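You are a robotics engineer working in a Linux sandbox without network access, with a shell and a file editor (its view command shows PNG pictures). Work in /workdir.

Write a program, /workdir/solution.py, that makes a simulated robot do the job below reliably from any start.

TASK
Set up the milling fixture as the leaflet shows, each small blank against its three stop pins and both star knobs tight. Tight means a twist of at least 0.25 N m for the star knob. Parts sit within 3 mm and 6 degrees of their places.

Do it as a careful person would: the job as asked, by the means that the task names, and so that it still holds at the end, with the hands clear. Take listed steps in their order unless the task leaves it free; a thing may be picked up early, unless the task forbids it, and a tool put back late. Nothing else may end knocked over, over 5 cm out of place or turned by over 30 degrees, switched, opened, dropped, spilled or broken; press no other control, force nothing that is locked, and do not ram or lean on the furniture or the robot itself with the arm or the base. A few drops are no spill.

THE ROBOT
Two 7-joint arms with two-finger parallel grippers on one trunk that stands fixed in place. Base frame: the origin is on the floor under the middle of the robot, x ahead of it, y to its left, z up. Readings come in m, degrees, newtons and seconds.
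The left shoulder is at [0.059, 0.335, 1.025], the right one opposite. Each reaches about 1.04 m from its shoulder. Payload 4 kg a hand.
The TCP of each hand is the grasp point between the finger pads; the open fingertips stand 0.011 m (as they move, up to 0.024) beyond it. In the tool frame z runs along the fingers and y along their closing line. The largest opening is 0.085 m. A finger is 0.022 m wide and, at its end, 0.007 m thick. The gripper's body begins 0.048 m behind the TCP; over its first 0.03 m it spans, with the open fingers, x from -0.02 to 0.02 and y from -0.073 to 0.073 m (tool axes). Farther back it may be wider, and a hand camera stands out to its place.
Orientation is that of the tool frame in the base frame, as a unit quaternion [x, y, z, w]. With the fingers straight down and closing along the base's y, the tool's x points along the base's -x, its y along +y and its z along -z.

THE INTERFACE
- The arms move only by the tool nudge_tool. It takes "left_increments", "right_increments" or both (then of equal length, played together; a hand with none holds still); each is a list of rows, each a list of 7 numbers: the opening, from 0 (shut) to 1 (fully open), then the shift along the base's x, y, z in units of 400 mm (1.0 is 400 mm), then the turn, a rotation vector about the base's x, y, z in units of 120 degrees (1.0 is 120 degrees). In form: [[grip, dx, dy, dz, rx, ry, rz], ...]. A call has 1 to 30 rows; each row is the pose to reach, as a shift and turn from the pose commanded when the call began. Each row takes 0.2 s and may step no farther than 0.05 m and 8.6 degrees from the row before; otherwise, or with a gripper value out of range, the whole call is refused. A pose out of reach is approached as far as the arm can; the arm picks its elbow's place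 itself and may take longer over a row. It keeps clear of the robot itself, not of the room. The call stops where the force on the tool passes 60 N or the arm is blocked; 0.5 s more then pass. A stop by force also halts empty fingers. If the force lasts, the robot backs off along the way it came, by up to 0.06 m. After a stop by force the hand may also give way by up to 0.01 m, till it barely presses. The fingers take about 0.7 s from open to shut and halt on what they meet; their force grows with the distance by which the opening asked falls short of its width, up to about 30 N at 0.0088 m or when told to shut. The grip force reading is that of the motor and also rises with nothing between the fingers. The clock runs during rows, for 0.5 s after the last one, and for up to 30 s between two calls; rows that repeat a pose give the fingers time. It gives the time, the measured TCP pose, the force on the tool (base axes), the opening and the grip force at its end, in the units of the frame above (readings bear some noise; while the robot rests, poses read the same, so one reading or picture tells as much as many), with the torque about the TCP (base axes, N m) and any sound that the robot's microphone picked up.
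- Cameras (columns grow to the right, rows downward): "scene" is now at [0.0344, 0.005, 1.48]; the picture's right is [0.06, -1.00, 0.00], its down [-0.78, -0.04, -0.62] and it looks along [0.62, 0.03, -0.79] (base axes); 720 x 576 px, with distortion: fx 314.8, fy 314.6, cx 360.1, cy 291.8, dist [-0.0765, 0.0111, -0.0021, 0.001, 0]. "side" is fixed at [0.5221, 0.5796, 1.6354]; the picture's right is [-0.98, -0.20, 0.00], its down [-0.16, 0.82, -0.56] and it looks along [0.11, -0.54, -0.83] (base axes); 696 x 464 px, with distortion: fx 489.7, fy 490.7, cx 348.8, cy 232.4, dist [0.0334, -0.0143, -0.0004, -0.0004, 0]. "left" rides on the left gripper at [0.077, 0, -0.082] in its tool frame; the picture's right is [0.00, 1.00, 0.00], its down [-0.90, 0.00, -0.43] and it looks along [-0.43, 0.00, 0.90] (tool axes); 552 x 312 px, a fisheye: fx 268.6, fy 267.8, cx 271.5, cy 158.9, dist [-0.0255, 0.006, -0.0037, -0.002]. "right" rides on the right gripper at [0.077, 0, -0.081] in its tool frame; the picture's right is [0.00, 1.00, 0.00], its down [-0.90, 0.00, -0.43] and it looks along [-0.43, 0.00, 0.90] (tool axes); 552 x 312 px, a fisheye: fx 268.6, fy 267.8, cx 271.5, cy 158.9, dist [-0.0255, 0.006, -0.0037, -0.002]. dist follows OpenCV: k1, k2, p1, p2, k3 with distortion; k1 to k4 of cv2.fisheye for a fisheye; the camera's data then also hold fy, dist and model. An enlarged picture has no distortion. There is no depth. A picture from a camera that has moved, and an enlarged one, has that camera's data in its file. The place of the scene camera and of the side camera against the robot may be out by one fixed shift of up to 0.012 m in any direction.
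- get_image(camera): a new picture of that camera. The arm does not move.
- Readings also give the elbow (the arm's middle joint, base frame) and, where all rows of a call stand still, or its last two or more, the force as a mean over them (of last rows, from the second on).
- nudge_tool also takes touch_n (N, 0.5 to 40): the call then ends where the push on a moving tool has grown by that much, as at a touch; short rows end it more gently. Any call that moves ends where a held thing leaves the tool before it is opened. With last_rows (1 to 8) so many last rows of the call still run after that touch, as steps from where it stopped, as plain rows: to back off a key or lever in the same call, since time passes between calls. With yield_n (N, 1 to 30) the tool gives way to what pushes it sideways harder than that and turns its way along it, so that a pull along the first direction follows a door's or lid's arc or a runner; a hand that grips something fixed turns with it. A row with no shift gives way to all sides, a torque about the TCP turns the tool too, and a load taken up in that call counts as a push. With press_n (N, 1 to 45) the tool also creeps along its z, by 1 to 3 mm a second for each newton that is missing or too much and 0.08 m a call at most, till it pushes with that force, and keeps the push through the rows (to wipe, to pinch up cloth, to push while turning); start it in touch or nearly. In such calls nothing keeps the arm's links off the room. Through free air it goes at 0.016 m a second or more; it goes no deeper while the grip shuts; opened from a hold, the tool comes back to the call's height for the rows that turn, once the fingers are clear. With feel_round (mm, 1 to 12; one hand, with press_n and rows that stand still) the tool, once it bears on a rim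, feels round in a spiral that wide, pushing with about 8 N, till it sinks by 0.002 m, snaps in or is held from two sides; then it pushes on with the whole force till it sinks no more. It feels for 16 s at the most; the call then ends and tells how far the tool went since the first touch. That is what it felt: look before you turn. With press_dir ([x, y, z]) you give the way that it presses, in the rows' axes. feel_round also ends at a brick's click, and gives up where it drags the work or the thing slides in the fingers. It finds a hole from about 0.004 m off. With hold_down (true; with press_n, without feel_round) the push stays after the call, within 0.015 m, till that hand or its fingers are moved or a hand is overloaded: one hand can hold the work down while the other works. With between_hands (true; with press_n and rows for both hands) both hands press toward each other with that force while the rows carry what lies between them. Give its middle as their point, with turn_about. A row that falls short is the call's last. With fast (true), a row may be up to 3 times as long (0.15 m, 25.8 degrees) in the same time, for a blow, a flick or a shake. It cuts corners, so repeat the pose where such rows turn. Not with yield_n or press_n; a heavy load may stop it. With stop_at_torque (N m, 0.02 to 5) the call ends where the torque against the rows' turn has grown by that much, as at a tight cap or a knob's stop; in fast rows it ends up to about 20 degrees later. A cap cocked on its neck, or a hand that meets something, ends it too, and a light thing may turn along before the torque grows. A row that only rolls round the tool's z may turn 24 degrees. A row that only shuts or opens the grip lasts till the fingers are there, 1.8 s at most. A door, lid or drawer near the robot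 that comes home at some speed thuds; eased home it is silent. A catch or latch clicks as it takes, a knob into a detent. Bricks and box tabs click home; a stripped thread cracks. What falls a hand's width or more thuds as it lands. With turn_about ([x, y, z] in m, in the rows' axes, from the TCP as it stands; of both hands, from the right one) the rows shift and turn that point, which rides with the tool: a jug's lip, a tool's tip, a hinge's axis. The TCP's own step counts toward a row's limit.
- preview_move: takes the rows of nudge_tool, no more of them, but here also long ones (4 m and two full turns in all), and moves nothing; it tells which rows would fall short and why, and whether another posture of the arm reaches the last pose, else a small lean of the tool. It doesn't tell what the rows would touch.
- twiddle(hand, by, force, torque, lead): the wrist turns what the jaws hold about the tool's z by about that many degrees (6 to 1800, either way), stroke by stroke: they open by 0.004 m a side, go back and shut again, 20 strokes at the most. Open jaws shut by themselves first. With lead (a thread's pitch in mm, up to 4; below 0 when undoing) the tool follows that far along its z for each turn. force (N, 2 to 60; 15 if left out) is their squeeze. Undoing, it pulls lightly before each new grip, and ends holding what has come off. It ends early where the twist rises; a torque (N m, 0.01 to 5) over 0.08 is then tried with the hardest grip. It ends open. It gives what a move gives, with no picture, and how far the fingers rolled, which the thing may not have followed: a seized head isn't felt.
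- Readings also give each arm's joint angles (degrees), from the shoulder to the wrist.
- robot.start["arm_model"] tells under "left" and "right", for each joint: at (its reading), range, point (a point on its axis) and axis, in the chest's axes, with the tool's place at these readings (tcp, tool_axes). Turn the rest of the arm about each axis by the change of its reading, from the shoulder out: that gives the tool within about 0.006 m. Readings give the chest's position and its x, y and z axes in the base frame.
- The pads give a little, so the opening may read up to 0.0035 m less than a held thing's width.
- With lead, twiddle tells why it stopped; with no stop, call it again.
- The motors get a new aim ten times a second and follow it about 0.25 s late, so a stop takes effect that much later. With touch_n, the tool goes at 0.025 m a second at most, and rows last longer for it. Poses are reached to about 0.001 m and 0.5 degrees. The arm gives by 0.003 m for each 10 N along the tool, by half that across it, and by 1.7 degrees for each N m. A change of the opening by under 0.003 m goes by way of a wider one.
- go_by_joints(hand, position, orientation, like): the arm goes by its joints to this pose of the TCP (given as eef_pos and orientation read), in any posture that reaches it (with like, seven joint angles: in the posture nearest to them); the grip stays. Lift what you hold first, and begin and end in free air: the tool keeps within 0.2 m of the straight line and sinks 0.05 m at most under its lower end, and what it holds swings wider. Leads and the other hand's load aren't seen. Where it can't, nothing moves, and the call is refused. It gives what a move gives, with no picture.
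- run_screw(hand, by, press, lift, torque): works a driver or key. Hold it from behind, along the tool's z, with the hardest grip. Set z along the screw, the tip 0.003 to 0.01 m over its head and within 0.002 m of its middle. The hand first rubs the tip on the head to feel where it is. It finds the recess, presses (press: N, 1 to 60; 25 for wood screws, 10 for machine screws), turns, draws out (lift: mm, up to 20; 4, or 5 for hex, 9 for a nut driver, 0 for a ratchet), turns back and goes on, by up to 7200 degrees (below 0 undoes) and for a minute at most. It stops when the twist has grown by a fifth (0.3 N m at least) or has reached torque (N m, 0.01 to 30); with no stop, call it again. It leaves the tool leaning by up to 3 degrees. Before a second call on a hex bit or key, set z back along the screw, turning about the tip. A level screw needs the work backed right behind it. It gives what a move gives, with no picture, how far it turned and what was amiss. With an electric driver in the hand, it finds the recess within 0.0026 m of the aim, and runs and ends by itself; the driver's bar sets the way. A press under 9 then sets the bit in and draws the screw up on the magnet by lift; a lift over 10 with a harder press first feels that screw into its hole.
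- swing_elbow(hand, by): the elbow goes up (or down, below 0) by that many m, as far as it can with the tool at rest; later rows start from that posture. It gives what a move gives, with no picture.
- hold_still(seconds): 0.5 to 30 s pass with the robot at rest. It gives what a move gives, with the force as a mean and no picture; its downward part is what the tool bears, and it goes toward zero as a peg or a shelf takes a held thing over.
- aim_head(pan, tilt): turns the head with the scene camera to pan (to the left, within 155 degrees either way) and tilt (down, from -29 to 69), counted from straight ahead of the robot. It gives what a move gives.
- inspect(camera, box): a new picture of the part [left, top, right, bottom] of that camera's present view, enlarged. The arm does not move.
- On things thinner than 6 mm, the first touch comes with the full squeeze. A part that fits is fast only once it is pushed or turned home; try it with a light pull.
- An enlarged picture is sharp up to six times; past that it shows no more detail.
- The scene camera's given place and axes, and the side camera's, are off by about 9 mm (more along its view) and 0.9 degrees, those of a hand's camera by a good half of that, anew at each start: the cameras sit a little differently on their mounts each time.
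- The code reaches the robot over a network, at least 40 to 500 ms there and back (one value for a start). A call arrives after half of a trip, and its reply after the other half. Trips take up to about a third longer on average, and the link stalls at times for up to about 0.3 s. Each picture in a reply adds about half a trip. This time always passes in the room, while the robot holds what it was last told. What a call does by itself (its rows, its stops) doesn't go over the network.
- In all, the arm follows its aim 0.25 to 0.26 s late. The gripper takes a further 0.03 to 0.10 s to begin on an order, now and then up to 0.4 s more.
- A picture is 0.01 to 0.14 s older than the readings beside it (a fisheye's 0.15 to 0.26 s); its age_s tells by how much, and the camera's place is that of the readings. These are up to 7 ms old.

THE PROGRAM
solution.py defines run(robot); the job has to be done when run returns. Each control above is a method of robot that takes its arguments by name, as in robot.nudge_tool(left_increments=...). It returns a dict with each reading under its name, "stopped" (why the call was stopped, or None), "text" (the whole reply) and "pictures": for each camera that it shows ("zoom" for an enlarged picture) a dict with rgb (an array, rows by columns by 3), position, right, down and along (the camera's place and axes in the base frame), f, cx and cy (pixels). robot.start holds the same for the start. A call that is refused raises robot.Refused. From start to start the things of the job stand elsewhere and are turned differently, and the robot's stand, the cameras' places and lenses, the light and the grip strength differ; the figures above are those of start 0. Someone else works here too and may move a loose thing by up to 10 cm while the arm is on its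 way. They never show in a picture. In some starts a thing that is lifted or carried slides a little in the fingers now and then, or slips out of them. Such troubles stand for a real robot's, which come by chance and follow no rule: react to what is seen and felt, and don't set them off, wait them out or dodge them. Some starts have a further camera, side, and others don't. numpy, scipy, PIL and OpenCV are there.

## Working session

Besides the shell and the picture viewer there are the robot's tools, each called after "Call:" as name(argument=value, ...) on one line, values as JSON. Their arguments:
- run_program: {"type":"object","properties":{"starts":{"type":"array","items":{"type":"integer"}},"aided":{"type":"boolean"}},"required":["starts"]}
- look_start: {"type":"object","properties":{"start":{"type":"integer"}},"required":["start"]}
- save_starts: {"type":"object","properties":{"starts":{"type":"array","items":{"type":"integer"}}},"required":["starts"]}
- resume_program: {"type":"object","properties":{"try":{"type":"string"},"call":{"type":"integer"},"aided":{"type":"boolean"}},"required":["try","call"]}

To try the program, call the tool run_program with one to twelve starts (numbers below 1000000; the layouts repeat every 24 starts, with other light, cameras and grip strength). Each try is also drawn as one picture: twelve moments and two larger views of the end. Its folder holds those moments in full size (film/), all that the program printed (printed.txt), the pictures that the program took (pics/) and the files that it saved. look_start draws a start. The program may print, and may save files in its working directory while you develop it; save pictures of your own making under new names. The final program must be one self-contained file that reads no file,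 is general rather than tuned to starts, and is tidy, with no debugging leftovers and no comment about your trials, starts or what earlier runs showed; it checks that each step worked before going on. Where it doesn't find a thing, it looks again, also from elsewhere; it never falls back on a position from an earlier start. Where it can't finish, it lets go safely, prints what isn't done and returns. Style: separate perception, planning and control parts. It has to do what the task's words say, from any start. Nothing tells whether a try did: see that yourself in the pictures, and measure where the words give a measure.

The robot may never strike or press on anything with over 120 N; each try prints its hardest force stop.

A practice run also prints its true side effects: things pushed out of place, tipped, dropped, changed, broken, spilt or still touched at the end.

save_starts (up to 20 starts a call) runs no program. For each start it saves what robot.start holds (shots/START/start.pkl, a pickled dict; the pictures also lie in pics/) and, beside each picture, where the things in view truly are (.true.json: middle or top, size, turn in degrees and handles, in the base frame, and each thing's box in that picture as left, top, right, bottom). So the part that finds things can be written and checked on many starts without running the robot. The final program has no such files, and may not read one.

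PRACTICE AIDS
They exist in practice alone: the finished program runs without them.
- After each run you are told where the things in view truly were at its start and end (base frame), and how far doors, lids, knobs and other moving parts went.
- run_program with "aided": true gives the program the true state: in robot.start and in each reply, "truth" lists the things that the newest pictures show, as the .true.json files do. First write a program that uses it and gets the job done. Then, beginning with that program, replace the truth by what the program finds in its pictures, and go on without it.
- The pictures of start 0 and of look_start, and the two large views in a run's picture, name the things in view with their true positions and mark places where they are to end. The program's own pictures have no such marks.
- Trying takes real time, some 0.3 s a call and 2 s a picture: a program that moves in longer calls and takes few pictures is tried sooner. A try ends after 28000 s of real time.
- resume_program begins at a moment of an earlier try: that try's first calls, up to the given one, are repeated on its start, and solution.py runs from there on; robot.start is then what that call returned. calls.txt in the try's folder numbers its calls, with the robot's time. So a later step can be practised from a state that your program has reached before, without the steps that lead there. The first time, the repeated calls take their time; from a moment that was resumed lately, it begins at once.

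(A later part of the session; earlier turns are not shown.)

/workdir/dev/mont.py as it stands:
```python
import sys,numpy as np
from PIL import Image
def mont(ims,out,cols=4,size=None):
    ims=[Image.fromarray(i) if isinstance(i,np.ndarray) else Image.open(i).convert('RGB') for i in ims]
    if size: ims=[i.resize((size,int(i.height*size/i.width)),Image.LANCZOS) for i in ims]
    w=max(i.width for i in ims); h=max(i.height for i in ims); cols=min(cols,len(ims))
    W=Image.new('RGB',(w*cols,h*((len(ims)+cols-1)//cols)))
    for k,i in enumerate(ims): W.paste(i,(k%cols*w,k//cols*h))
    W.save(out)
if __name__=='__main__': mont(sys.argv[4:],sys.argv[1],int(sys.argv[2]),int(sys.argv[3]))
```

```bash
cd /workdir; cat src/e_job.py
```

```text
# ======================================================================================================
# The job
# ======================================================================================================

SEARCH_AREA = (450, -350), (1000, 400), 765     # corners and rough height of where a fixture can be worked on
SNUG = 0.7                      # the pins have play, so a blank is pushed this far past its first touch


class Job:
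    def __init__(self, robot):
        self.arms = {side: Arm(robot, side) for side in SHOULDERS}
        self.cameras = Cameras(robot)
        self.hands = {}
        self.plate = None
        self.views = []             # the scene camera's latest pictures of the bench
        self.loose = []             # what stands round the fixture
        self.fallen = []            # a part that lies where it fell
        self.fitted = []            # parts that felt right in their places, but have not been seen there yet
        self.placed = []            # parts that have been seen in their places
        self.emptied = []           # parts that a hand has gone for, at the places where they stood

    def obstacles(self):
        return fixture_things(self.plate) + self.loose + self.fitted + self.placed + list(map(bounds, self.fallen))

    def stock(self, kind):
        return [thing for thing in self.loose if thing.kind is kind]

    def park(self, side):
        if not self.arms[side].is_parked:
            self.hands[side].travel(PARKED[side], self.obstacles())
            self.arms[side].straighten()

    def use(self, side):
        """The hand on this side, with the other one out of its way."""
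        self.park('left' if side == 'right' else 'right')
        return self.hands[side]

    # ---- Getting ready ---------------------------------------------------------------------------------

    def turn_hands_round(self):
        """Brings the hand cameras to the far side, where they look down on a leaning hand's work."""
        for side, arm in self.arms.items():
            for _ in range(3):
                unwound = leaning(np.copysign(90, inward(side) * arm.read('joint angles')[-1]), 0)
                arm.move(shift(*(origin(arm.pose) + origin(PARKED[side])) / 2) @ unwound, PARKED[side])
                arm.straighten()
                if arm.is_parked:
                    break
            else:
                raise Trouble(f'the {side} hand could not be turned round')

    def sight_plate(self):
        """The plate's rough pose and a sighting of its rings by the scene camera."""
        for pan, down in ((0, 50), (15, 45), (-15, 55), (0, 40)):
            plate = find_plate(self.cameras.scene(*SEARCH_AREA), *SEARCH_AREA)
            sighting = plate is not None and sight_rings('scene', self.cameras.scene(*plate_area(plate)), plate)
            if sighting:
                return plate, sighting
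            self.cameras.turn_head(pan, down)
        raise Trouble('the fixture plate was not found')

    def measure_plate(self):
        """Finds the plate, and calibrates all cameras on its rings."""
        plate, from_afar = self.sight_plate()
        sightings = []
        for side, arm in self.arms.items():
            for higher in (0, 25, 50):
                new = []
                for pose in calibration_poses(side, plate):
                    arm.move(raised(pose, higher), rest=3)
                    new.append(sight_rings(side, self.cameras.hand(arm, origin(plate), 115), plate))
                new = list(filter(None, new))
                result = calibrate_hands(sightings + new, plate) if len(new) >= 4 else None
                if result:
                    break
            arm.move(PARKED[side])
            arm.straighten()
            if not result:
                raise Trouble(f'the {side} camera could not measure the plate')
            sightings += new
            plate, mounts = result
            self.cameras.mounts.update(mounts)
        self.plate = plate
        self.hands = {side: Hand(arm, self.cameras, plate) for side, arm in self.arms.items()}
        self.cameras.mounts['scene'] = calibrate_fixed_camera(from_afar, plate)

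    # ---- Looking ---------------------------------------------------------------------------------------

    def take_stock(self, goals=()):
        """With both hands out of the way, sees what is on the bench and which of the goals are filled."""
        for side in self.arms:
            with contextlib.suppress(Trouble):
                self.park(side)
        low, high = work_area(self.plate)
        middle, bench = self.plate[1, 3], self.plate[2, 3] - PLATE_THICKNESS
        self.views = [self.cameras.scene(low, (high[0], middle + 70), bench),
                      self.cameras.scene((low[0], middle - 70), high, bench)]
        self.fallen = []
        self.loose = [thing for thing in Survey(self.views, self.plate).things if not thing.is_among(self.emptied)]
        if goals:
            view = self.cameras.scene(*plate_area(raised(self.plate, goals[0].pose[2, 3] - self.plate[2, 3])))
            for goal in goals:
                self.note(goal, find_at(view, goal))

    def note(self, goal, part):
        """Records the part that was seen at a goal, as placed or as still to be put right."""
        if part:
            offset, rotation = difference(goal.pose, part.pose)
            true = np.linalg.norm(offset) < 3.5 and (goal.kind.period != 180 or abs(rotation[2]) < 4)
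            if true and (goal in self.fitted or goal.kind in (CLAMP, WASHER)):
                self.placed.append(goal)
            elif not goal.kind.shank:
                self.loose.append(part)
        self.fitted = without(goal, self.fitted)

    def view_from(self, side, pose, target, radius):
        """A hand camera's picture from this tool pose, or from as near to it as the arm gets."""
        hand = self.use(side)
        with contextlib.suppress(Trouble):
            hand.travel(pose, self.obstacles(), OPEN_TO_LOOK)
        return self.cameras.hand(hand.arm, target, radius)

    def close_views(self, point, radius):
        """Pictures of a point from several sides by a hand's camera; none if no hand reaches."""
        side, poses = plan_close_look(point, self.obstacles()) or (None, [])
        return (self.view_from(side, pose, point, radius) for pose in poses)

    def overviews(self):
        """Pictures of the whole bench from above, by the hands' cameras."""
        return (self.view_from(side, pose, target, 230)
                for side in self.arms for pose, target in overview_poses(side, self.plate))

    def search_goals(self, goals):
        """Looks from near by for parts at their goals."""
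        for goal in goals:
            if not goal.is_among(self.loose):
                parts = (find_at(view, goal) for view in self.close_views(origin(goal.pose), 70))
                self.note(goal, next(filter(None, parts), None))

    def search_bench(self):
        """Looks from above for things that the scene camera has missed."""
        self.emptied = []
        self.loose += [thing for thing in Survey(list(self.overviews()), self.plate).things
                       if not thing.is_among(self.loose)]

    def search_fallen(self, kind):
        """Looks for a part that lies in any way, first from afar and then from above."""
        best, least = None, 0.42
        for view in itertools.chain(self.views, self.overviews()):
            for spot in spot_fallen(view, kind, self.plate, self.obstacles())[:2]:
                part, misfit = locate_fallen(list(self.close_views(spot, 60 + kind.height / 2)), kind, spot,
                                             self.obstacles())
                if misfit < 0.33:
                    return part
                if misfit < least:
                    best, least = part, misfit
        return best

    def search_washer(self):
        """Looks for a washer that lies flat round the tray or on the way from there to the studs."""
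        low, high = self.plate[:2, 3] - [260, 165], self.plate[:2, 3] + [110, 165]
        view = self.cameras.scene(low, high, self.plate[2, 3])
        self.loose += filter(None, [find_flat(view, WASHER, low, high, self.obstacles())])

    # ---- Working ---------------------------------------------------------------------------------------

    def open(self, goals):
        return [goal for goal in goals if goal not in self.placed]

    def do_step(self, goals):
        """One step of the leaflet: fits its parts, checks them by sight and makes good what went wrong."""
        for _ in range(14):
            try:
                self.advance(self.open(goals))
            except Trouble as trouble:
                print(f'Trying again, as {trouble}.')
                self.empty_hands()
            self.take_stock(self.open(goals))
            if not self.open(goals):
                return
        raise Trouble(f'a {goals[0].kind.name} could not be fitted')

    def empty_hands(self):
        for hand in self.hands.values():
            if hand.held and hand.taken_from is not None:
                self.emptied = [part for part in self.emptied if distance_to(part, origin(hand.taken_from)) > 0]
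                hand.put_back(self.obstacles())
            if hand.held:
                hand.release()

    def advance(self, goals):
        """Fits parts at the goals, or else does what makes a part ready to be taken."""
        kind = goals[0].kind

        def lacking():
            return len(self.stock(kind)) < len(self.open(goals))

        if lacking() and kind is WASHER:
            self.search_washer()
        if lacking() and not kind.shank:
            self.search_goals(goals)
        if lacking() and kind.shank and len(self.stock(RACK)) < 2:
            self.search_bench()
        if lacking() and kind in AS_FALLEN:
            part = self.search_fallen(AS_FALLEN[kind])
            if part and stands_in(part, self.free_holes(goals)):
                filled = [goal for goal in goals if goal.is_among([part])]
                self.placed += filled
                self.loose += [] if filled else [part]
            elif part and self.rescue(part, goals):
                return
        if lacking() and not kind.shank and not self.stock(kind):
            self.search_bench()
        for goal in self.open(goals):
            there = [part for part in self.stock(kind) if goal.is_among([part])]
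            transfer = plan_transfer(there or self.stock(kind), goal, self.obstacles())
            if transfer:
                self.fit(transfer, goal)
        if self.open(goals) and not self.fitted:
            self.drag_clear(self.open(goals)[0])

    def fit(self, transfer, goal):
        """Takes a part, brings it to its goal and seats it."""
        method = {BLANK: self.seat_blank, KNOB: self.screw_on}.get(goal.kind, self.put_in)
        method(self.use(transfer.side), transfer, goal)
        self.fitted.append(goal)

    def take(self, hand, transfer):
        if transfer.part.kind is not BLANK:
            self.emptied.append(transfer.part)
        hand.grip(transfer, self.obstacles())
        self.loose.remove(transfer.part)

    def put_in(self, hand, transfer, goal):
        """Puts a peg into its hole, or a clamp or a washer over its stud."""
        self.take(hand, transfer)
        hand.bring(transfer.target, self.obstacles())
        if goal.kind is WASHER:
            with contextlib.suppress(NotSeen):
                hand.hover(transfer.target)
        hand.insert(transfer.target[2, 3] - 0.3, slack=2.0 if goal.kind is WASHER else 5.5)
        hand.release()

    def seat_blank(self, hand, transfer, goal):
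        """Lays a blank on its buttons and slides it against its pins, by sight."""
        toward = toward_pins(goal, self.plate)
        clear, near, snug = (shift(*amount * toward) @ transfer.target for amount in (-2.5, -0.8, SNUG))
        if goal.is_among([transfer.part]):
            # Gripped off its middle, the blank is drawn away from its pins and cannot lever them out.
            self.take(hand, replace(transfer, grip=shift(*-1.2 * toward @ transfer.part.pose[:3, :3]) @ transfer.grip))
        else:
            self.take(hand, transfer)
            hand.bring(clear, self.obstacles())
            hand.hover(clear, reach=7.0)
            if hand.lower(clear[2, 3] - 1.2, (4.0, 6.0)) > 10:
                raise Trouble('the small blank did not come down on its buttons')
            hand.taken_from = None
        for pose in (near, snug, snug):
            hand.slide(pose)
        hand.release()
        if np.abs(press_on_pins(Thing(BLANK, hand.look(Thing(BLANK, snug), 3.0)), self.plate) - SNUG).max() > 0.7:
            raise Trouble('the small blank does not lie snug against its pins')

    def screw_on(self, hand, transfer, goal):
        """Sets a knob on its stud, unless it is there, and screws it tight."""
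        self.take(hand, transfer)
        if not goal.is_among([transfer.part]):
            hand.bring(transfer.target, self.obstacles())
            if abs(hand.lower(goal.pose[2, 3]) - KNOB.entry) > 2.5:
                raise Trouble('the star knob does not bear squarely on its stud')
        hand.screw_down(goal.pose)
        hand.release()

    def drag_clear(self, goal):
        """Slides a part away from whatever keeps the fingers from gripping it."""
        transfer = not goal.kind.shank and plan_drag(self.stock(goal.kind), goal, self.obstacles())
        if not transfer:
            raise Trouble(f'no {goal.kind.name} lies where it can be taken')
        self.use(transfer.side).drag(transfer, self.obstacles())

    def free_holes(self, goals):
        """The empty holes, at the goals and in the racks, that can take a peg."""
        holes = holes_in(self.stock(RACK)) + [goal.pose for goal in goals] if goals[0].kind.shank else []
        return [hole for hole in holes if floor_under(origin(hole), self.obstacles()) < hole[2, 3] + 2]

    def rescue(self, part, goals):
        """Brings a fallen part a step nearer to standing as it should. False if no hand can get at it."""
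        obstacles, holes = self.obstacles(), self.free_holes(goals)
        self.fallen = [part]
        transfer = plan_rescue(part, holes, self.plate, obstacles)
        if transfer is None:
            transfer = plan_sweep(part, self.plate, obstacles)
            if transfer:
                self.use(transfer.side).sweep(transfer, self.obstacles())
            return transfer is not None
        hand, part = self.use(transfer.side), Thing(part.kind, transfer.target)
        hand.grip(transfer, self.obstacles())
        hand.bring(part.pose, obstacles)
        if stands_in(part, holes, HIGHEST_RELEASE):
            hand.insert(part.pose[2, 3], slack=2.5)
            self.fitted = [goal for goal in goals if goal.is_among([part])]
        else:
            hand.lower(part.pose[2, 3])
        hand.release()
        self.emptied = []
        return True

    def report(self, trouble):
        missing = [(len(step) - sum(part.kind is step[0].kind for part in self.placed), step[0].kind.name)
                   for step in leaflet_steps(np.eye(4))]
        print(f'Stopped, as {trouble}. Not fitted:', ', '.join(f'{count} x {name}' for count, name in missing if count))


def run(robot):
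    job = Job(robot)
    try:
        job.turn_hands_round()
        job.measure_plate()
        job.take_stock()
        for goals in leaflet_steps(job.plate):
            job.do_step(goals)
        print('The fixture is set up.')
    except Trouble as trouble:
        job.report(trouble)
```

```bash
cd /workdir; cat src/a_model.py
```

```text
"""Set up the milling fixture as its leaflet shows.

Order: six rest buttons, six stop pins, two blanks (each pushed against its three pins), two bridge
clamps, two washers, two star knobs (screwed tight).

The file has five parts: models, perception, planning, control, and the job that ties them together.
Lengths are in mm and angles in degrees; a pose is a 4 x 4 matrix in the robot's base frame.
"""
import contextlib
import copy
import itertools
from dataclasses import dataclass, replace
from functools import lru_cache

import cv2
import numpy as np
from scipy.ndimage import distance_transform_edt, map_coordinates
from scipy.optimize import least_squares, minimize
from scipy.spatial.transform import Rotation


class Trouble(Exception):
    """A step did not work as planned."""


class NotSeen(Trouble):
    """A thing does not show where it was expected."""


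# ======================================================================================================
# Models: poses, the fixture, its parts and the gripper
# ======================================================================================================

def shift(x=0.0, y=0.0, z=0.0):
    pose = np.eye(4)
    pose[:3, 3] = x, y, z
    return pose


def turn(x=0.0, y=0.0, z=0.0):
    """The pose that turns by this rotation vector."""
    pose = np.eye(4)
    pose[:3, :3] = cv2.Rodrigues(np.radians([float(x), float(y), float(z)]))[0]
    return pose


def turn_about(point, vector):
    return shift(*point) @ turn(*vector) @ shift(*-np.asarray(point))


def inverse(pose):
    return np.linalg.inv(pose)


def apply(pose, points):
    return np.asarray(points) @ pose[:3, :3].T + pose[:3, 3]


def origin(pose):
    return pose[:3, 3].copy()


def heading(pose):
    """Direction of the pose's x axis, seen from above."""
    return np.degrees(np.arctan2(pose[1, 0], pose[0, 0]))


def tilt(pose):
    """Angle between the pose's z axis and the upright."""
    return np.degrees(np.arccos(np.clip(pose[2, 2], -1, 1)))


def wrap(angle, period=360.0):
    return (angle + period / 2) % period - period / 2


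def difference(start, end):
    """Shift and rotation vector, in base axes, that lead from one pose to another."""
    rotation = Rotation.from_matrix(end[:3, :3] @ start[:3, :3].T)
    return origin(end) - origin(start), rotation.as_rotvec(degrees=True)


def blend(start, end, share):
    offset, rotation = difference(start, end)
    return shift(*offset * share) @ turn_about(origin(start), rotation * share) @ start


def raised(pose, height):
    return shift(z=height) @ pose


def leaning(azimuth, lean):
    """Tool orientation with the fingers down and leaning toward the azimuth, the camera on top."""
    return turn(z=azimuth) @ turn(y=-lean) @ turn(x=180)


def circle(radius, z, count=48):
    angle = (np.arange(count) + 0.5) * 2 * np.pi / count
    return np.c_[radius * np.cos(angle), radius * np.sin(angle), np.full(count, float(z))]


def turned(*profile):
    """Points on a round body, from pairs of radius and height."""
    return np.concatenate([circle(radius, z) for radius, z in profile])


def rounded_box(length, width, radius, z):
    corners = circle(radius, z, 24)
    return corners + np.sign(corners) * [length / 2 - radius, width / 2 - radius, 0]


def star(scale, z):
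    """Outline of the star knob's five lobes, one of them on the x axis."""
    angle = np.arange(120) * 2 * np.pi / 120
    radius = scale * (17.7 + 1.7 * np.cos(5 * angle))
    return np.c_[radius * np.cos(angle), radius * np.sin(angle), np.full(120, float(z))]


@dataclass(frozen=True, eq=False)
class Kind:
    """A sort of thing. Its frame lies in the middle of the face it rests on, x along its length."""
    name: str
    length: float
    width: float
    height: float
    corner: float               # radius of its corners, seen from above
    colour: str = 'grey'
    shank: float = 0.0          # length of the shank below the resting face
    period: float = 180.0       # turn after which it looks the same; 0 for a round thing
    hull: np.ndarray = None     # points whose silhouette is the edge that shows in pictures
    bore: float = 0.0           # radius of the hole through its top
    entry: float = 0.0          # height over its place at which it meets its hole, pins or stud
    solids: tuple = ()          # its head and its shank, each as the points of a convex hull
    lying: tuple = (90, 115)    # the tilts from which it comes to lie on its side when let go


PEG_SHANK = turned((4.9, 0), (4.9, -9.5), (3.8, -11.5))
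BUTTON = Kind('rest button', 16, 16, 11.5, 8, 'black', shank=11.5, period=0, entry=11.5,
              hull=turned((8, 10.5), (7.2, 11.5)), solids=(turned((8, 0), (8, 10.5), (7.2, 11.5)), PEG_SHANK))
PIN_HEAD = turned((6, 0), (6, 24), (4.2, 28.5))
PIN = Kind('stop pin', 12, 12, 28.5, 6, 'brass', shank=11.5, period=0, entry=11.5,
           hull=PIN_HEAD, solids=(PIN_HEAD, PEG_SHANK))
BLANK = Kind('small blank', 100, 44, 20, 0.5, entry=17, hull=rounded_box(99.8, 43.9, 0.5, 20))
# Against the plate, which is as grey as itself, a blank shows by the bright inner edge of its bevel.
BLANK_ON_PLATE = replace(BLANK, colour='bright', hull=rounded_box(99.2, 43.2, 0.5, 20))
CLAMP = Kind('bridge clamp', 112, 24, 14, 4, 'blue', bore=6, entry=26.5,
             hull=np.r_[rounded_box(112, 24, 4, 0), rounded_box(112, 24, 4, 14)])
WASHER = Kind('thick washer', 26, 26, 5, 13, period=0, bore=5.5, entry=12.5, hull=circle(12.6, 5))
KNOB = Kind('star knob', 39, 39, 31, 19.5, 'red', period=72, entry=7.5,
            hull=np.r_[star(1, 20), star(1, 27), star(0.85, 31)])
RACK = Kind('rack', 136, 86, 18.3, 5, 'white',
            hull=np.r_[rounded_box(136, 86, 5, 0), rounded_box(136, 86, 5, 18)])
TRAY = Kind('washer tray', 100, 40, 4, 1, hull=rounded_box(100, 40, 1, 4))
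RIB = Kind('rib of the washer tray', 14, 40, 12, 1)
PLATE = Kind('fixture plate', 160, 240, 0, 8)
STUD = Kind('stud', 10, 10, 58, 5, 'black', period=0, hull=turned((4.75, 0), (4.75, 57.4)))
SCREW = Kind('corner screw', 13, 13, 6, 6.5, 'black', period=0, hull=turned((6, 0), (6, 5.2)))
RING = Kind('yellow ring', 18, 18, 0, 9, 'brass')
BENCH = Kind('bench', 2000, 2000, 0, 1)

# A part that has fallen is handled like a peg (a rest button or a stop pin): as a head and a shank along z.
AS_FALLEN = {BUTTON: BUTTON, PIN: PIN,
             KNOB: Kind(KNOB.name, 36, 36, 11, 18, 'red', shank=20, period=0, lying=(75, 92),
                        solids=(turned((18, 0), (18, 7), (15.3, 11)), turned((10, 0), (10, -20)))),
             CLAMP: Kind(CLAMP.name, 14, 24, 112, 1, 'blue', lying=(90, 90),
                         solids=(apply(shift(7, 0, 56) @ turn(y=-90), CLAMP.hull),))}


@dataclass(eq=False)
class Thing:
    kind: Kind
    pose: np.ndarray

    @property
    def top(self):
        return self.pose[2, 3] + self.kind.height

    def is_among(self, things):
        """Whether one of the things is of its kind and at its place."""
        return any(thing.kind is self.kind and distance_to(thing, origin(self.pose)) < 0 for thing in things)

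    def points(self, depth=0.0):
        """Points round its top, and at a depth below the face it rests on."""
        kind = self.kind
        rim = rounded_box(kind.length, kind.width, kind.corner, 0)
        rim = np.concatenate([rim * [scale, 1, 1] for scale in (1, 0.6, 0.2)])
        return apply(self.pose, np.r_[rim + [0, 0, kind.height], rim - [0, 0, depth]])

    def surface(self):
        """Points on its head and its shank."""
        return apply(self.pose, np.concatenate(self.kind.solids))


# Places in the plate's frame, which lies in the middle of its top face.
PLATE_THICKNESS = 25.0
BUTTON_HOLES = [(30, -40), (-2, -54), (-36, -40), (30, 40), (-2, 54), (-36, 40)]
PIN_HOLES = [(56, 44), (34, 72), (-36, 72), (56, -44), (34, -72), (-36, -72)]
RINGS = np.array([(x, y, 0.0) for x, y in PIN_HOLES + BUTTON_HOLES])
BLANK_PLACES = [(0, 44), (0, -44)]
STUDS = [(32, 0), (-32, 0)]
SCREWS = list(itertools.product((-66, 66), (-106, 106)))
RACK_SLOTS = list(itertools.product((-46, 0, 46), (-23, 23)))
TRAY_SLOTS = [(-29, 0), (29, 0)]

THREAD_PITCH = 1.5
TIGHT = 0.25                    # N m

FULL_OPENING = 85.0
PAD_HALF_WIDTH = 11.0
CAMERA_ON_TOOL = np.array([77.0, 0.0, -82.0])
CAMERA_AXIS = np.array([-0.43, 0.0, 0.903])


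def fingertip(opening):
    """How far the fingertips stand beyond the TCP; they swing forward as they close."""
    return np.sqrt(57.5 ** 2 - (opening / 2 - 5.7) ** 2) - 33.0


@lru_cache(maxsize=None)
def gripper_blocks(opening):
    """The hand as convex blocks in the tool frame: (outline in y and z, lowest x, highest x)."""
    gap, tip = opening / 2, fingertip(opening)
    elbow = -66 - opening / 4
    finger = [
        ([(gap, tip), (gap + 7.5, tip), (gap + 7.5, tip - 38), (gap, tip - 38)], PAD_HALF_WIDTH),
        ([(gap + 7, tip - 6.5), (gap + 12.5, tip - 6.5), (gap + 14.5, tip - 12), (gap + 14.5, tip - 38),
          (gap + 7, tip - 38)], 7.5),
        ([(gap + 7, tip - 18), (gap + 14.5, tip - 18), (gap + 31, tip - 47), (gap + 32.5, tip - 52),
          (gap + 2, tip - 52), (gap + 2, tip - 40)], 11),
        ([(gap + 32.5, tip - 50), (66 + opening / 12, elbow), (52, elbow - 8), (gap + 20, tip - 52)], 11),
        ([(gap + 1.5, tip - 39), (gap + 14, tip - 39), (20, -78), (7, -78)], 16),
    ]
    blocks = [(np.array(outline) * [side, 1], -half, half) for outline, half in finger for side in (1, -1)]
    blocks.append((np.array([(-20, -51), (20, -51), (43, -86), (-43, -86)]), -20, 20))
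    blocks.append((np.array([(-38, -105), (38, -105), (38, -150), (-38, -150)]), -38, 38))
    blocks.append((np.array([(-18, -86), (18, -86), (18, -125), (-18, -125)]), -57, -36))
    blocks.append((np.array([(-22, -72), (22, -72), (22, -115), (-22, -115)]), 50, 104))
    return blocks


@lru_cache(maxsize=None)
def gripper_points(opening):
    """Points on the hand's surface, in the tool frame."""
    points = []
    for outline, low, high in gripper_blocks(opening):
        pitch = 3.5 if outline[:, 1].max() > -50 else 8.0
        for start, end in zip(outline, np.roll(outline, -1, axis=0)):
            edge = np.linspace(start, end, int(np.linalg.norm(end - start) / pitch) + 1, endpoint=False)
            for x in np.linspace(low, high, int((high - low) / pitch) + 2):
                points.append(np.c_[np.full(len(edge), x), edge])
    return np.concatenate(points)


def distance_to(thing, points):
    """Signed distance from points to a thing, taken as solid from its top down to the bench."""
    kind = thing.kind
    local = (points - thing.pose[:3, 3]) @ thing.pose[:3, :3]
    x = np.abs(local[..., 0]) - kind.length / 2 + kind.corner
    y = np.abs(local[..., 1]) - kind.width / 2 + kind.corner
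    side = np.hypot(np.maximum(x, 0), np.maximum(y, 0)) + np.minimum(np.maximum(x, y), 0) - kind.corner
    up = local[..., 2] - kind.height
    return np.hypot(np.maximum(side, 0), np.maximum(up, 0)) + np.minimum(np.maximum(side, up), 0)


def clearance(points, obstacles, enough=30.0):
    """The least distance from the points to any of the obstacles, up to what is enough."""
    low, high = points.min(axis=0), points.max(axis=0)
    least = enough
    for thing in obstacles:
        gap = np.linalg.norm((origin(thing.pose).clip(low, high) - origin(thing.pose))[:2])
        if gap < np.hypot(thing.kind.length, thing.kind.width) / 2 + least:
            near = points[points[:, 2] < thing.top + least]
            least = distance_to(thing, near).min(initial=least)
    return least


def floor_under(point, things):
    """The height of the highest thing under a point."""
    return max(thing.top for thing in things if distance_to(thing, np.r_[point[:2], -1000]) < 0)


def bounds(part):
    """An upright box round a part that lies in any way."""
    frame = turn(z=heading(part.pose @ turn(z=90)))
    points = apply(inverse(frame), part.surface())
    low, high = points.min(axis=0), points.max(axis=0)
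    kind = Kind('fallen part', *(high - low) / [1, 1, 2], min(part.kind.corner, *(high - low)[:2] / 2))
    return Thing(kind, frame @ shift(*(low + high) / 2))


def fixture_things(plate):
    """The bench and the bare fixture as obstacles."""
    return ([Thing(BENCH, raised(plate, -PLATE_THICKNESS)), Thing(PLATE, plate)]
            + [Thing(kind, plate @ shift(*at))
               for kind, places in ((STUD, STUDS), (SCREW, SCREWS), (RING, PIN_HOLES)) for at in places])


def toward_pins(blank, plate):
    """The shift that brings a blank on the fixture one millimetre nearer to each of its pins."""
    return plate[:3, :3] @ [1, np.sign(apply(inverse(plate), origin(blank.pose))[1]), 0]


def press_on_pins(blank, plate):
    """How far a blank on the fixture stands past touching each of its three pins, were they fixed."""
    gaps = distance_to(blank, apply(plate, [(x, y, 0) for x, y in PIN_HOLES])) - PIN.width / 2
    return -np.sort(gaps)[:3]


def holes_in(things):
    """The poses of the holes for pegs in those of the things that have any."""
    places = {PLATE: PIN_HOLES + BUTTON_HOLES, RACK: RACK_SLOTS}
    return [thing.pose @ shift(*at, thing.kind.height) for thing in things for at in places.get(thing.kind, [])]


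def stands_in(peg, holes, within=3.5):
    return tilt(peg.pose) < 1 and any(np.linalg.norm(origin(hole) - origin(peg.pose)) < within for hole in holes)


def leaflet_steps(plate):
    """The leaflet's steps in their order, each as the list of its parts at their places."""
    on_blanks = BUTTON.height + BLANK.height
    layers = [(BUTTON, BUTTON_HOLES, 0, 0),
              (PIN, PIN_HOLES, 0, 0),
              (BLANK, BLANK_PLACES, BUTTON.height, 0),
              (CLAMP, STUDS, on_blanks, 90),
              (WASHER, STUDS, on_blanks + CLAMP.height, 0),
              (KNOB, STUDS, on_blanks + CLAMP.height + WASHER.height, 0)]
    return [[Thing(kind, plate @ shift(x, y, z) @ turn(z=yaw)) for x, y in places]
            for kind, places, z, yaw in layers]
```

```bash
cd /workdir; cat src/d_control.py
```

```text
# ======================================================================================================
# Control: the arms and the cameras
# ======================================================================================================

class Arm:
    """One arm, moved by absolute poses. The robot takes increments, so its aim is tracked here."""

    def __init__(self, robot, side):
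        self.robot, self.side = robot, side
        self.reading = robot.start
        self.aim = self.pose
        self.opening = FULL_OPENING

    def read(self, name):
        return np.array(self.reading[f'{self.side}_{name}'], float)

    @property
    def pose(self):
        pose = shift(*self.read('eef_pos') * 1000)
        pose[:3, :3] = Rotation.from_quat(self.read('orientation')).as_matrix()
        return pose

    @property
    def width(self):
        return float(self.read('gripper_width')) * 1000

    @property
    def force(self):
        return self.read('mean force' if f'{self.side}_mean force' in self.reading else 'force')

    @property
    def is_parked(self):
        return np.linalg.norm(difference(self.pose, PARKED[self.side]), axis=1).max() < 20

    def twist_about(self, point):
        """The torque on the tool, in N m, about the upright line through a point."""
        lever = (origin(self.pose) - point) / 1000
        return self.read('wrist_torque')[2] + np.cross(lever, self.force)[2]

    def move(self, *waypoints, opening=None, step=35.0, rest=1, **options):
        """Goes through the waypoints on straight lines. Returns False if something stopped it."""
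        if opening is not None:
            self.opening = opening
        poses = [self.aim]
        for waypoint in waypoints:
            start = poses[-1]
            offset, rotation = difference(start, waypoint)
            count = int(np.ceil(max(np.linalg.norm(offset) / step, np.linalg.norm(rotation) / 8.2) - 1e-3))
            poses += [blend(start, waypoint, (k + 1) / count) for k in range(count)]
        poses = poses[1:] + poses[-1:] * rest
        return all(self.play(poses[first:first + 30], options) for first in range(0, len(poses), 30))

    def settle(self, pose, within=0.7):
        """Makes up for what the arm is still off a nearby pose."""
        for _ in range(3):
            offset, rotation = difference(self.pose, pose)
            if np.abs(offset).max() < within and np.abs(rotation).max() < 1.0:
                break
            self.move(shift(*0.8 * offset) @ turn_about(origin(self.aim), 0.5 * rotation) @ self.aim, step=10.0)
            if np.linalg.norm(self.force) > 3:
                break

    def swing_to(self, pose):
        """Goes by the joints to a pose high in free air, into the posture that is most like the parked one."""
        try:
            self.reading = self.robot.go_by_joints(
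                hand=self.side, position=(origin(pose) / 1000).tolist(), like=PARKED_JOINTS,
                orientation=Rotation.from_matrix(pose[:3, :3]).as_quat().tolist())
        except self.robot.Refused:
            with contextlib.suppress(self.robot.Refused):
                self.reading = self.robot.swing_elbow(hand=self.side, by=0.2)
        self.aim = self.pose

    def straighten(self):
        """At the parking place, brings a drifted elbow back up and out of the scene camera's view."""
        if np.abs(self.read('joint angles') - PARKED_JOINTS).max() > 15:
            self.swing_to(PARKED[self.side])

    def play(self, poses, options):
        rows = []
        for pose in poses:
            offset, rotation = difference(self.aim, pose)
            rows.append([self.opening / FULL_OPENING, *(offset / 400).tolist(), *(rotation / 120).tolist()])
        try:
            self.reading = self.robot.nudge_tool(**{f'{self.side}_increments': rows}, **options)
        except self.robot.Refused as refusal:
            raise Trouble(f'a move of the {self.side} hand was refused') from refusal
        if self.reading['stopped'] or 'out of reach' in self.reading['text']:
            self.aim = self.pose
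            return False
        offset, rotation = difference(poses[-1], self.pose)
        if np.linalg.norm(self.force) > 2.5 or np.allclose(poses, self.aim):
            self.aim = poses[-1]
        elif np.abs(offset).max() > 3.5 or np.abs(rotation).max() > 1.5:
            self.aim = self.pose
        else:
            self.aim = blend(poses[-1], self.pose, 0.15)
        return True


class Cameras:
    """Takes enlarged pictures and corrects their poses by what is known of each camera's mount."""

    def __init__(self, robot):
        self.robot = robot
        self.lenses = dict(robot.start['pictures'])
        self.mounts = {name: np.eye(4) for name in self.lenses}

    def turn_head(self, pan, down):
        self.robot.aim_head(pan=pan, tilt=down)
        self.lenses['scene'] = self.robot.get_image(camera='scene')['pictures']['scene']

    def enlarge(self, name, directions):
        """A picture of the box that holds these directions, given in the camera's frame."""
        lens = self.lenses[name]
        matrix = np.array([[lens['f'], 0, lens['cx']], [0, lens.get('fy', lens['f']), lens['cy']], [0, 0, 1]])
        model = cv2.fisheye if lens.get('model') == 'fisheye' else cv2
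        pixels = model.projectPoints(np.array(directions, float).reshape(1, -1, 3), np.zeros(3), np.zeros(3),
                                     matrix, np.array(lens.get('dist', np.zeros(4)), float))[0].reshape(-1, 2)
        size = np.array(lens['rgb'].shape[1::-1])
        low = pixels.min(axis=0).clip(0, size - 40)
        high = pixels.max(axis=0).clip(low + 40, size)
        reply = self.robot.inspect(camera=name, box=[int(value) for value in (*low, *high)])
        return View(reply['pictures']['zoom'], self.mounts[name])

    def scene(self, low, high, z):
        """The scene camera's picture of a level rectangle."""
        corners = [(x, y, z) for x in (low[0], high[0]) for y in (low[1], high[1])]
        camera = View(self.lenses['scene'], self.mounts['scene']).pose
        return self.enlarge('scene', apply(inverse(camera), corners))

    def hand(self, arm, target, radius):
        """A hand camera's picture of a ball round the target, with the fingers marked as hiding."""
        offset = apply(inverse(arm.pose), target) - CAMERA_ON_TOOL
        right = np.array([0.0, 1.0, 0.0])
        middle = np.array([right, np.cross(CAMERA_AXIS, right), CAMERA_AXIS]) @ offset
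        fingers = [apply(arm.pose, [(x, *corner) for corner in block for x in (low, high)])
                   for block, low, high in gripper_blocks(round(arm.width))[:11]]
        return self.enlarge(arm.side, middle + circle(radius, 0, 16)).hiding(fingers, 3)


class Hand:
    """What one arm and its camera can do with a part."""

    def __init__(self, arm, cameras, plate):
        self.arm, self.cameras, self.plate = arm, cameras, plate
        self.held = None            # the part between the fingers, with its pose in the tool frame
        self.taken_from = None      # the pose at which that part lay

    @property
    def held_pose(self):
        return self.arm.pose @ self.held.pose

    def check_hold(self):
        if self.held and self.arm.width < 4:
            name, self.held = self.held.kind.name, None
            raise Trouble(f'a {name} slipped out of the fingers')

    def travel(self, pose, obstacles, opening=None):
        """Goes over the obstacles to a pose in free air."""
        arm = self.arm
        points = gripper_points(round(max(arm.width, opening or 0)))[::3]
        if self.held:
            points = np.r_[points, self.held.points(self.held.kind.shank)]
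        for _ in range(3):
            arrived = arm.move(*plan_path(arm.aim, pose, points, obstacles), opening=opening, rest=2)
            self.check_hold()
            if arrived or np.linalg.norm(difference(arm.pose, pose)[0]) < 5:
                return
            if 'out of reach' in arm.reading['text']:
                arm.move(raised(arm.aim, FREE_AIR - arm.aim[2, 3]))
                if arm.pose[2, 3] > FREE_AIR - 40:
                    arm.swing_to(raised(pose, FREE_AIR - 40 - pose[2, 3]))
            elif 'left the tool' not in arm.reading['text']:
                break
        raise Trouble(f'the {arm.side} hand was stopped on its way')

    def look(self, thing, reach):
        """Where a thing stands, within reach of where it is expected."""
        kind = thing.kind
        middle = apply(thing.pose, [0, 0, kind.height / 2])
        if kind in (BLANK, WASHER) and thing.pose[2, 3] > self.plate[2, 3]:
            view = registered(self.cameras.hand(self.arm, middle, 72 + reach), self.plate)
            pose, support = locate(view, Thing(BLANK_ON_PLATE if kind is BLANK else kind, thing.pose), reach)
        else:
            pose, support = locate(self.cameras.hand(self.arm, middle, kind.length / 2 + reach + 12), thing, reach)
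        if support < 0.55:
            raise NotSeen(f'the {kind.name} is not where it should be')
        return pose

    def grip(self, transfer, obstacles):
        """Shuts the fingers on a part, after a last look at one that stands."""
        arm, part = self.arm, transfer.part
        above = part.kind.height + 15
        self.travel(raised(part.pose @ transfer.grip, above), obstacles, transfer.opening)
        if tilt(part.pose) < 0.1 and part.kind.hull is not None:
            part.pose = self.look(part, 7.0)
        tool = part.pose @ transfer.grip
        arm.move(raised(tool, above - 8), tool, step=5.0, touch_n=5.0)
        if arm.pose[2, 3] > tool[2, 3] + 3:
            raise Trouble(f'the fingers met something beside the {part.kind.name}')
        arm.settle(tool)
        arm.move(opening=0.0, rest=3)
        held = inverse(transfer.grip)
        held[[0, 2], 3] = (inverse(arm.pose) @ part.pose)[[0, 2], 3]
        self.held, self.taken_from = Thing(part.kind, held), None
        if abs(arm.width - transfer.width) > 3.5:
            raise Trouble(f'the fingers missed the {part.kind.name}')

    def bring(self, target, obstacles):
        """Lifts the held part and carries it to just over where it enters its place."""
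        arm, kind = self.arm, self.held.kind
        if self.taken_from is None:
            self.taken_from = self.held_pose
        arm.move(raised(arm.aim, kind.shank + 8), step=6.0)
        self.check_hold()
        entry = raised(target, kind.entry + 3) @ inverse(self.held.pose)
        self.travel(raised(entry, 9), obstacles)
        if arm.move(entry, step=4.5, touch_n=4.0):
            arm.settle(entry)
        self.check_hold()

    def lower(self, height, pushes=(5.0,)):
        """Lowers the held part to a height, with each push in turn if it sticks. Returns how far it is short."""
        for push in pushes:
            self.arm.move(raised(self.arm.aim, height - self.held_pose[2, 3]), step=2.5, rest=2, touch_n=push)
            self.check_hold()
            short = self.held_pose[2, 3] - height
            if short < 1.5:
                break
        return short

    def insert(self, height, slack):
        """Lowers the held part into its hole or over its stud, feeling round if it bears on the rim."""
        short = self.lower(height, (5.0, 7.0))
        if short > slack:
            self.arm.move(rest=2, press_n=9.0, press_dir=[0, 0, -1], feel_round=5)
            self.arm.aim = self.arm.pose
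        if short > 1.5 and self.lower(height, (10.0, 12.0)) > slack:
            raise Trouble(f'the {self.held.kind.name} did not go home')

    def slide(self, pose, reach=3.0):
        """Looks how the held part lies in the fingers and slides it to this pose, its weight on what is under it."""
        arm = self.arm
        level = shift(*origin(self.held_pose)[:2], pose[2, 3]) @ turn(z=heading(self.held_pose))
        self.held.pose = inverse(arm.pose) @ self.look(Thing(self.held.kind, level), reach)
        for _ in range(5):
            offset, rotation = difference(self.held_pose, pose)
            if np.abs(offset[:2]).max() < 0.35 and abs(rotation[2]) < 0.35:
                break
            step = shift(*0.8 * offset[:2], np.clip(0.15 * arm.force[2], -0.3, 0.3))
            arm.move(step @ turn_about(origin(pose), (0, 0, 0.8 * rotation[2])) @ arm.aim, step=1.0, rest=3)
            self.check_hold()
            if np.linalg.norm(arm.force[:2]) > 5:
                break

    def hover(self, pose, reach=3.0):
        """Brings the held part, by sight and at its present height, exactly over this pose."""
        self.slide(raised(pose, self.held_pose[2, 3] - pose[2, 3]), reach)

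    def release(self):
        """Opens the fingers a little and draws them up clear of the part."""
        arm, kind = self.arm, self.held.kind
        self.held = None
        arm.move(opening=min(arm.width + LEAST_PLAY, FULL_OPENING), rest=3)
        arm.move(raised(arm.aim, kind.height + 15), step=12.0, rest=2)

    def put_back(self, obstacles):
        """Sets the held part down, if possible where it came from."""
        with contextlib.suppress(Trouble):
            self.bring(self.taken_from, obstacles)
        if self.held:
            with contextlib.suppress(Trouble):
                self.lower(self.taken_from[2, 3], (4.0, 6.0))

    def drag(self, transfer, obstacles):
        """Presses the fingertips on a part and slides it over the bench."""
        arm, part = self.arm, transfer.part
        self.travel(raised(part.pose @ transfer.grip, 30), obstacles, transfer.opening)
        tool = self.look(part, 7.0) @ transfer.grip
        arm.move(raised(tool, 20), tool, step=5.0, touch_n=4.0)
        press = {'press_n': 8.0, 'press_dir': [0, 0, -1]}
        arm.move(rest=5, **press)
        arm.move(shift(*difference(part.pose, transfer.target)[0]) @ arm.aim, step=4.0, rest=2, **press)
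        arm.move(raised(arm.aim, 30), step=10.0)

    def sweep(self, transfer, obstacles):
        """Pushes a part along with the shut fingers, gently."""
        arm, tool = self.arm, transfer.part.pose @ transfer.grip
        self.travel(raised(tool, 30), obstacles, transfer.opening)
        arm.move(raised(tool, 20), tool, step=5.0, touch_n=4.0)
        arm.move(transfer.target @ transfer.grip, step=4.0, touch_n=3.0)
        arm.move(raised(arm.aim, 30), step=10.0)

    def regrip(self, *waypoints):
        """Opens the fingers round the held knob, goes through the waypoints and shuts them again."""
        arm = self.arm
        arm.move(opening=KNOB.width + 9, rest=2)
        arm.move(*waypoints)
        if arm.pose[2, 3] < waypoints[-1][2, 3] - 2:        # pressing lowers the robot's own aim
            arm.aim = raised(arm.aim, arm.pose[2, 3] - arm.aim[2, 3])
            arm.move(waypoints[-1])
        arm.move(opening=0.0, rest=2)
        self.check_hold()

    def screw_down(self, place):
        """Turns the held knob, which bears on its stud, down to its place and tight, a lobe each stroke."""
        arm = self.arm
        axis = origin(place)
        seated = shift(*axis - origin(self.held_pose)) @ arm.pose
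        height, angle = self.held_pose[2, 3] - axis[2], 0.0
        relief = np.zeros(2)        # how far the hand has given way to the stud's push from the side
        twists = []                 # read after each short turn, since the knob began to bear
        self.taken_from = None

        def arc(end):
            angles = np.linspace(angle, end, int(abs(end - angle) / 8.1) + 2)[1:]
            return [shift(*relief, height) @ turn_about(axis, (0, 0, value)) @ seated for value in angles]

        for stroke in range(90):
            if angle < -30:
                self.regrip(*arc(angle + KNOB.period))
                angle += KNOB.period
            height = max(1.0, height - THREAD_PITCH * KNOB.period / 360)
            if twists:
                stopped = not arm.move(*arc(angle - 7), rest=3)
            else:
                press = {'press_n': 3.0, 'press_dir': [0, 0, -1]} if stroke < 3 and height > 1 else {}
                stopped = not arm.move(*arc(-KNOB.period / 2), rest=2, stop_at_torque=0.35, **press)
                relief += 0.15 * arm.force[:2]
            angle = wrap(heading(arm.pose) - heading(seated))
            twists.append(max(arm.twist_about(axis), 0.15 * stopped))
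            if is_tight(twists):
                return
            if max(twists[-3:]) < 0.1 and max(twists) < TIGHT:
                twists = []
        raise Trouble('the star knob did not come tight')


def is_tight(twists):
    """Whether two of the twists were well over what is asked; less so if weak fingers keep slipping round."""
    margin = 1.6 if len(twists) < 28 else 1.15
    return sum(twist > margin * TIGHT for twist in twists) >= 2
```

```bash
cd /workdir; ls runs/051_start20 runs/051_start20/film | head -50; cat runs/051_start20/printed.txt | head -30; cat dev/off.py; cat dev/ed.py
```

```text
runs/051_start20:
calls.txt
film
film.png
pics
printed.txt
solution.py

runs/051_start20/film:
00_0s.png
01_24s.png
02_50s.png
03_74s.png
04_96s.png
05_123s.png
06_159s.png
07_198s.png
08_248s.png
09_307s.png
10_381s.png
11_473s.png
Trying again, as no small blank lies where it can be taken.
Trying again, as no small blank lies where it can be taken.
Trying again, as no small blank lies where it can be taken.
Trying again, as no small blank lies where it can be taken.
Trying again, as no small blank lies where it can be taken.
Trying again, as no small blank lies where it can be taken.
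Trying again, as no small blank lies where it can be taken.
Trying again, as no small blank lies where it can be taken.
Trying again, as no small blank lies where it can be taken.
Trying again, as no small blank lies where it can be taken.
Trying again, as no small blank lies where it can be taken.
Trying again, as no small blank lies where it can be taken.
Stopped, as a small blank could not be fitted. Not fitted: 1 x small blank, 2 x bridge clamp, 2 x thick washer, 2 x star knob
"""offline helpers"""
import sys,glob,pickle; sys.path.insert(0,'/workdir/dev')
import core; from core import *
from mont import mont
np.set_printoptions(precision=2,suppress=True,linewidth=200)
def load(run):
    d=glob.glob(f'/workdir/runs/{int(run):03d}_*')[0] if str(run).isdigit() else run
    return pickle.load(open(d+'/log.pkl','rb'))
def view(L,i,hidden=True):
    p,pose,h,n,c=L['views'][i]; p={**p,'rgb':cv2.imdecode(p['rgb'],1)}
    v=View(p,np.eye(4)); v.pose=pose; v.rgb=p['rgb'].copy(); v.name=n; v.call=c
    if hidden: v.hidden=np.unpackbits(h)[:v.hidden.size].reshape(v.hidden.shape).copy()
    return v
def draw(v,things,col=(255,0,255),r=0):
    for t in things:
        if t.kind.hull is None: pts=rounded_box(t.kind.length,t.kind.width,1,0); cv2.polylines(v.rgb,[np.round(v.project(apply(t.pose,pts))).astype('i4')],True,(0,255,255)); continue
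        for u in v.project(apply(t.pose,outline(v,t.kind,t.pose)[0])): cv2.circle(v.rgb,tuple(np.round(u).astype(int).tolist()),r,col,-1)
    return v.rgb
def edge_hidden(v):
    cv2.drawContours(v.rgb,cv2.findContours(v.hidden,cv2.RETR_LIST,cv2.CHAIN_APPROX_NONE)[0],-1,(0,200,255)); return v.rgb
def f(x): return f'<{x[0,3]:.1f} {x[1,3]:.1f} {x[2,3]:.1f} h{heading(x):.1f} t{np.degrees(np.arccos(np.clip(x[2,2],-1,1))):.1f}>'
def sub(fn,a,b,n=1):
    fn=__import__('glob').glob(f'/workdir/src/{fn}_*.py')[0] if len(fn)==1 else fn
    s=open(fn).read(); assert s.count(a)>=1,('missing',a); assert n==0 or s.count(a)==n,('count',s.count(a),a); open(fn,'w').write(s.replace(a,b))
def between(fn,a,b,new):
    fn=__import__('glob').glob(f'/workdir/src/{fn}_*.py')[0] if len(fn)==1 else fn
    s=open(fn).read(); i=s.index(a); j=s.index(b,i+1) if b else len(s); open(fn,'w').write(s[:i]+new+s[j:])
```

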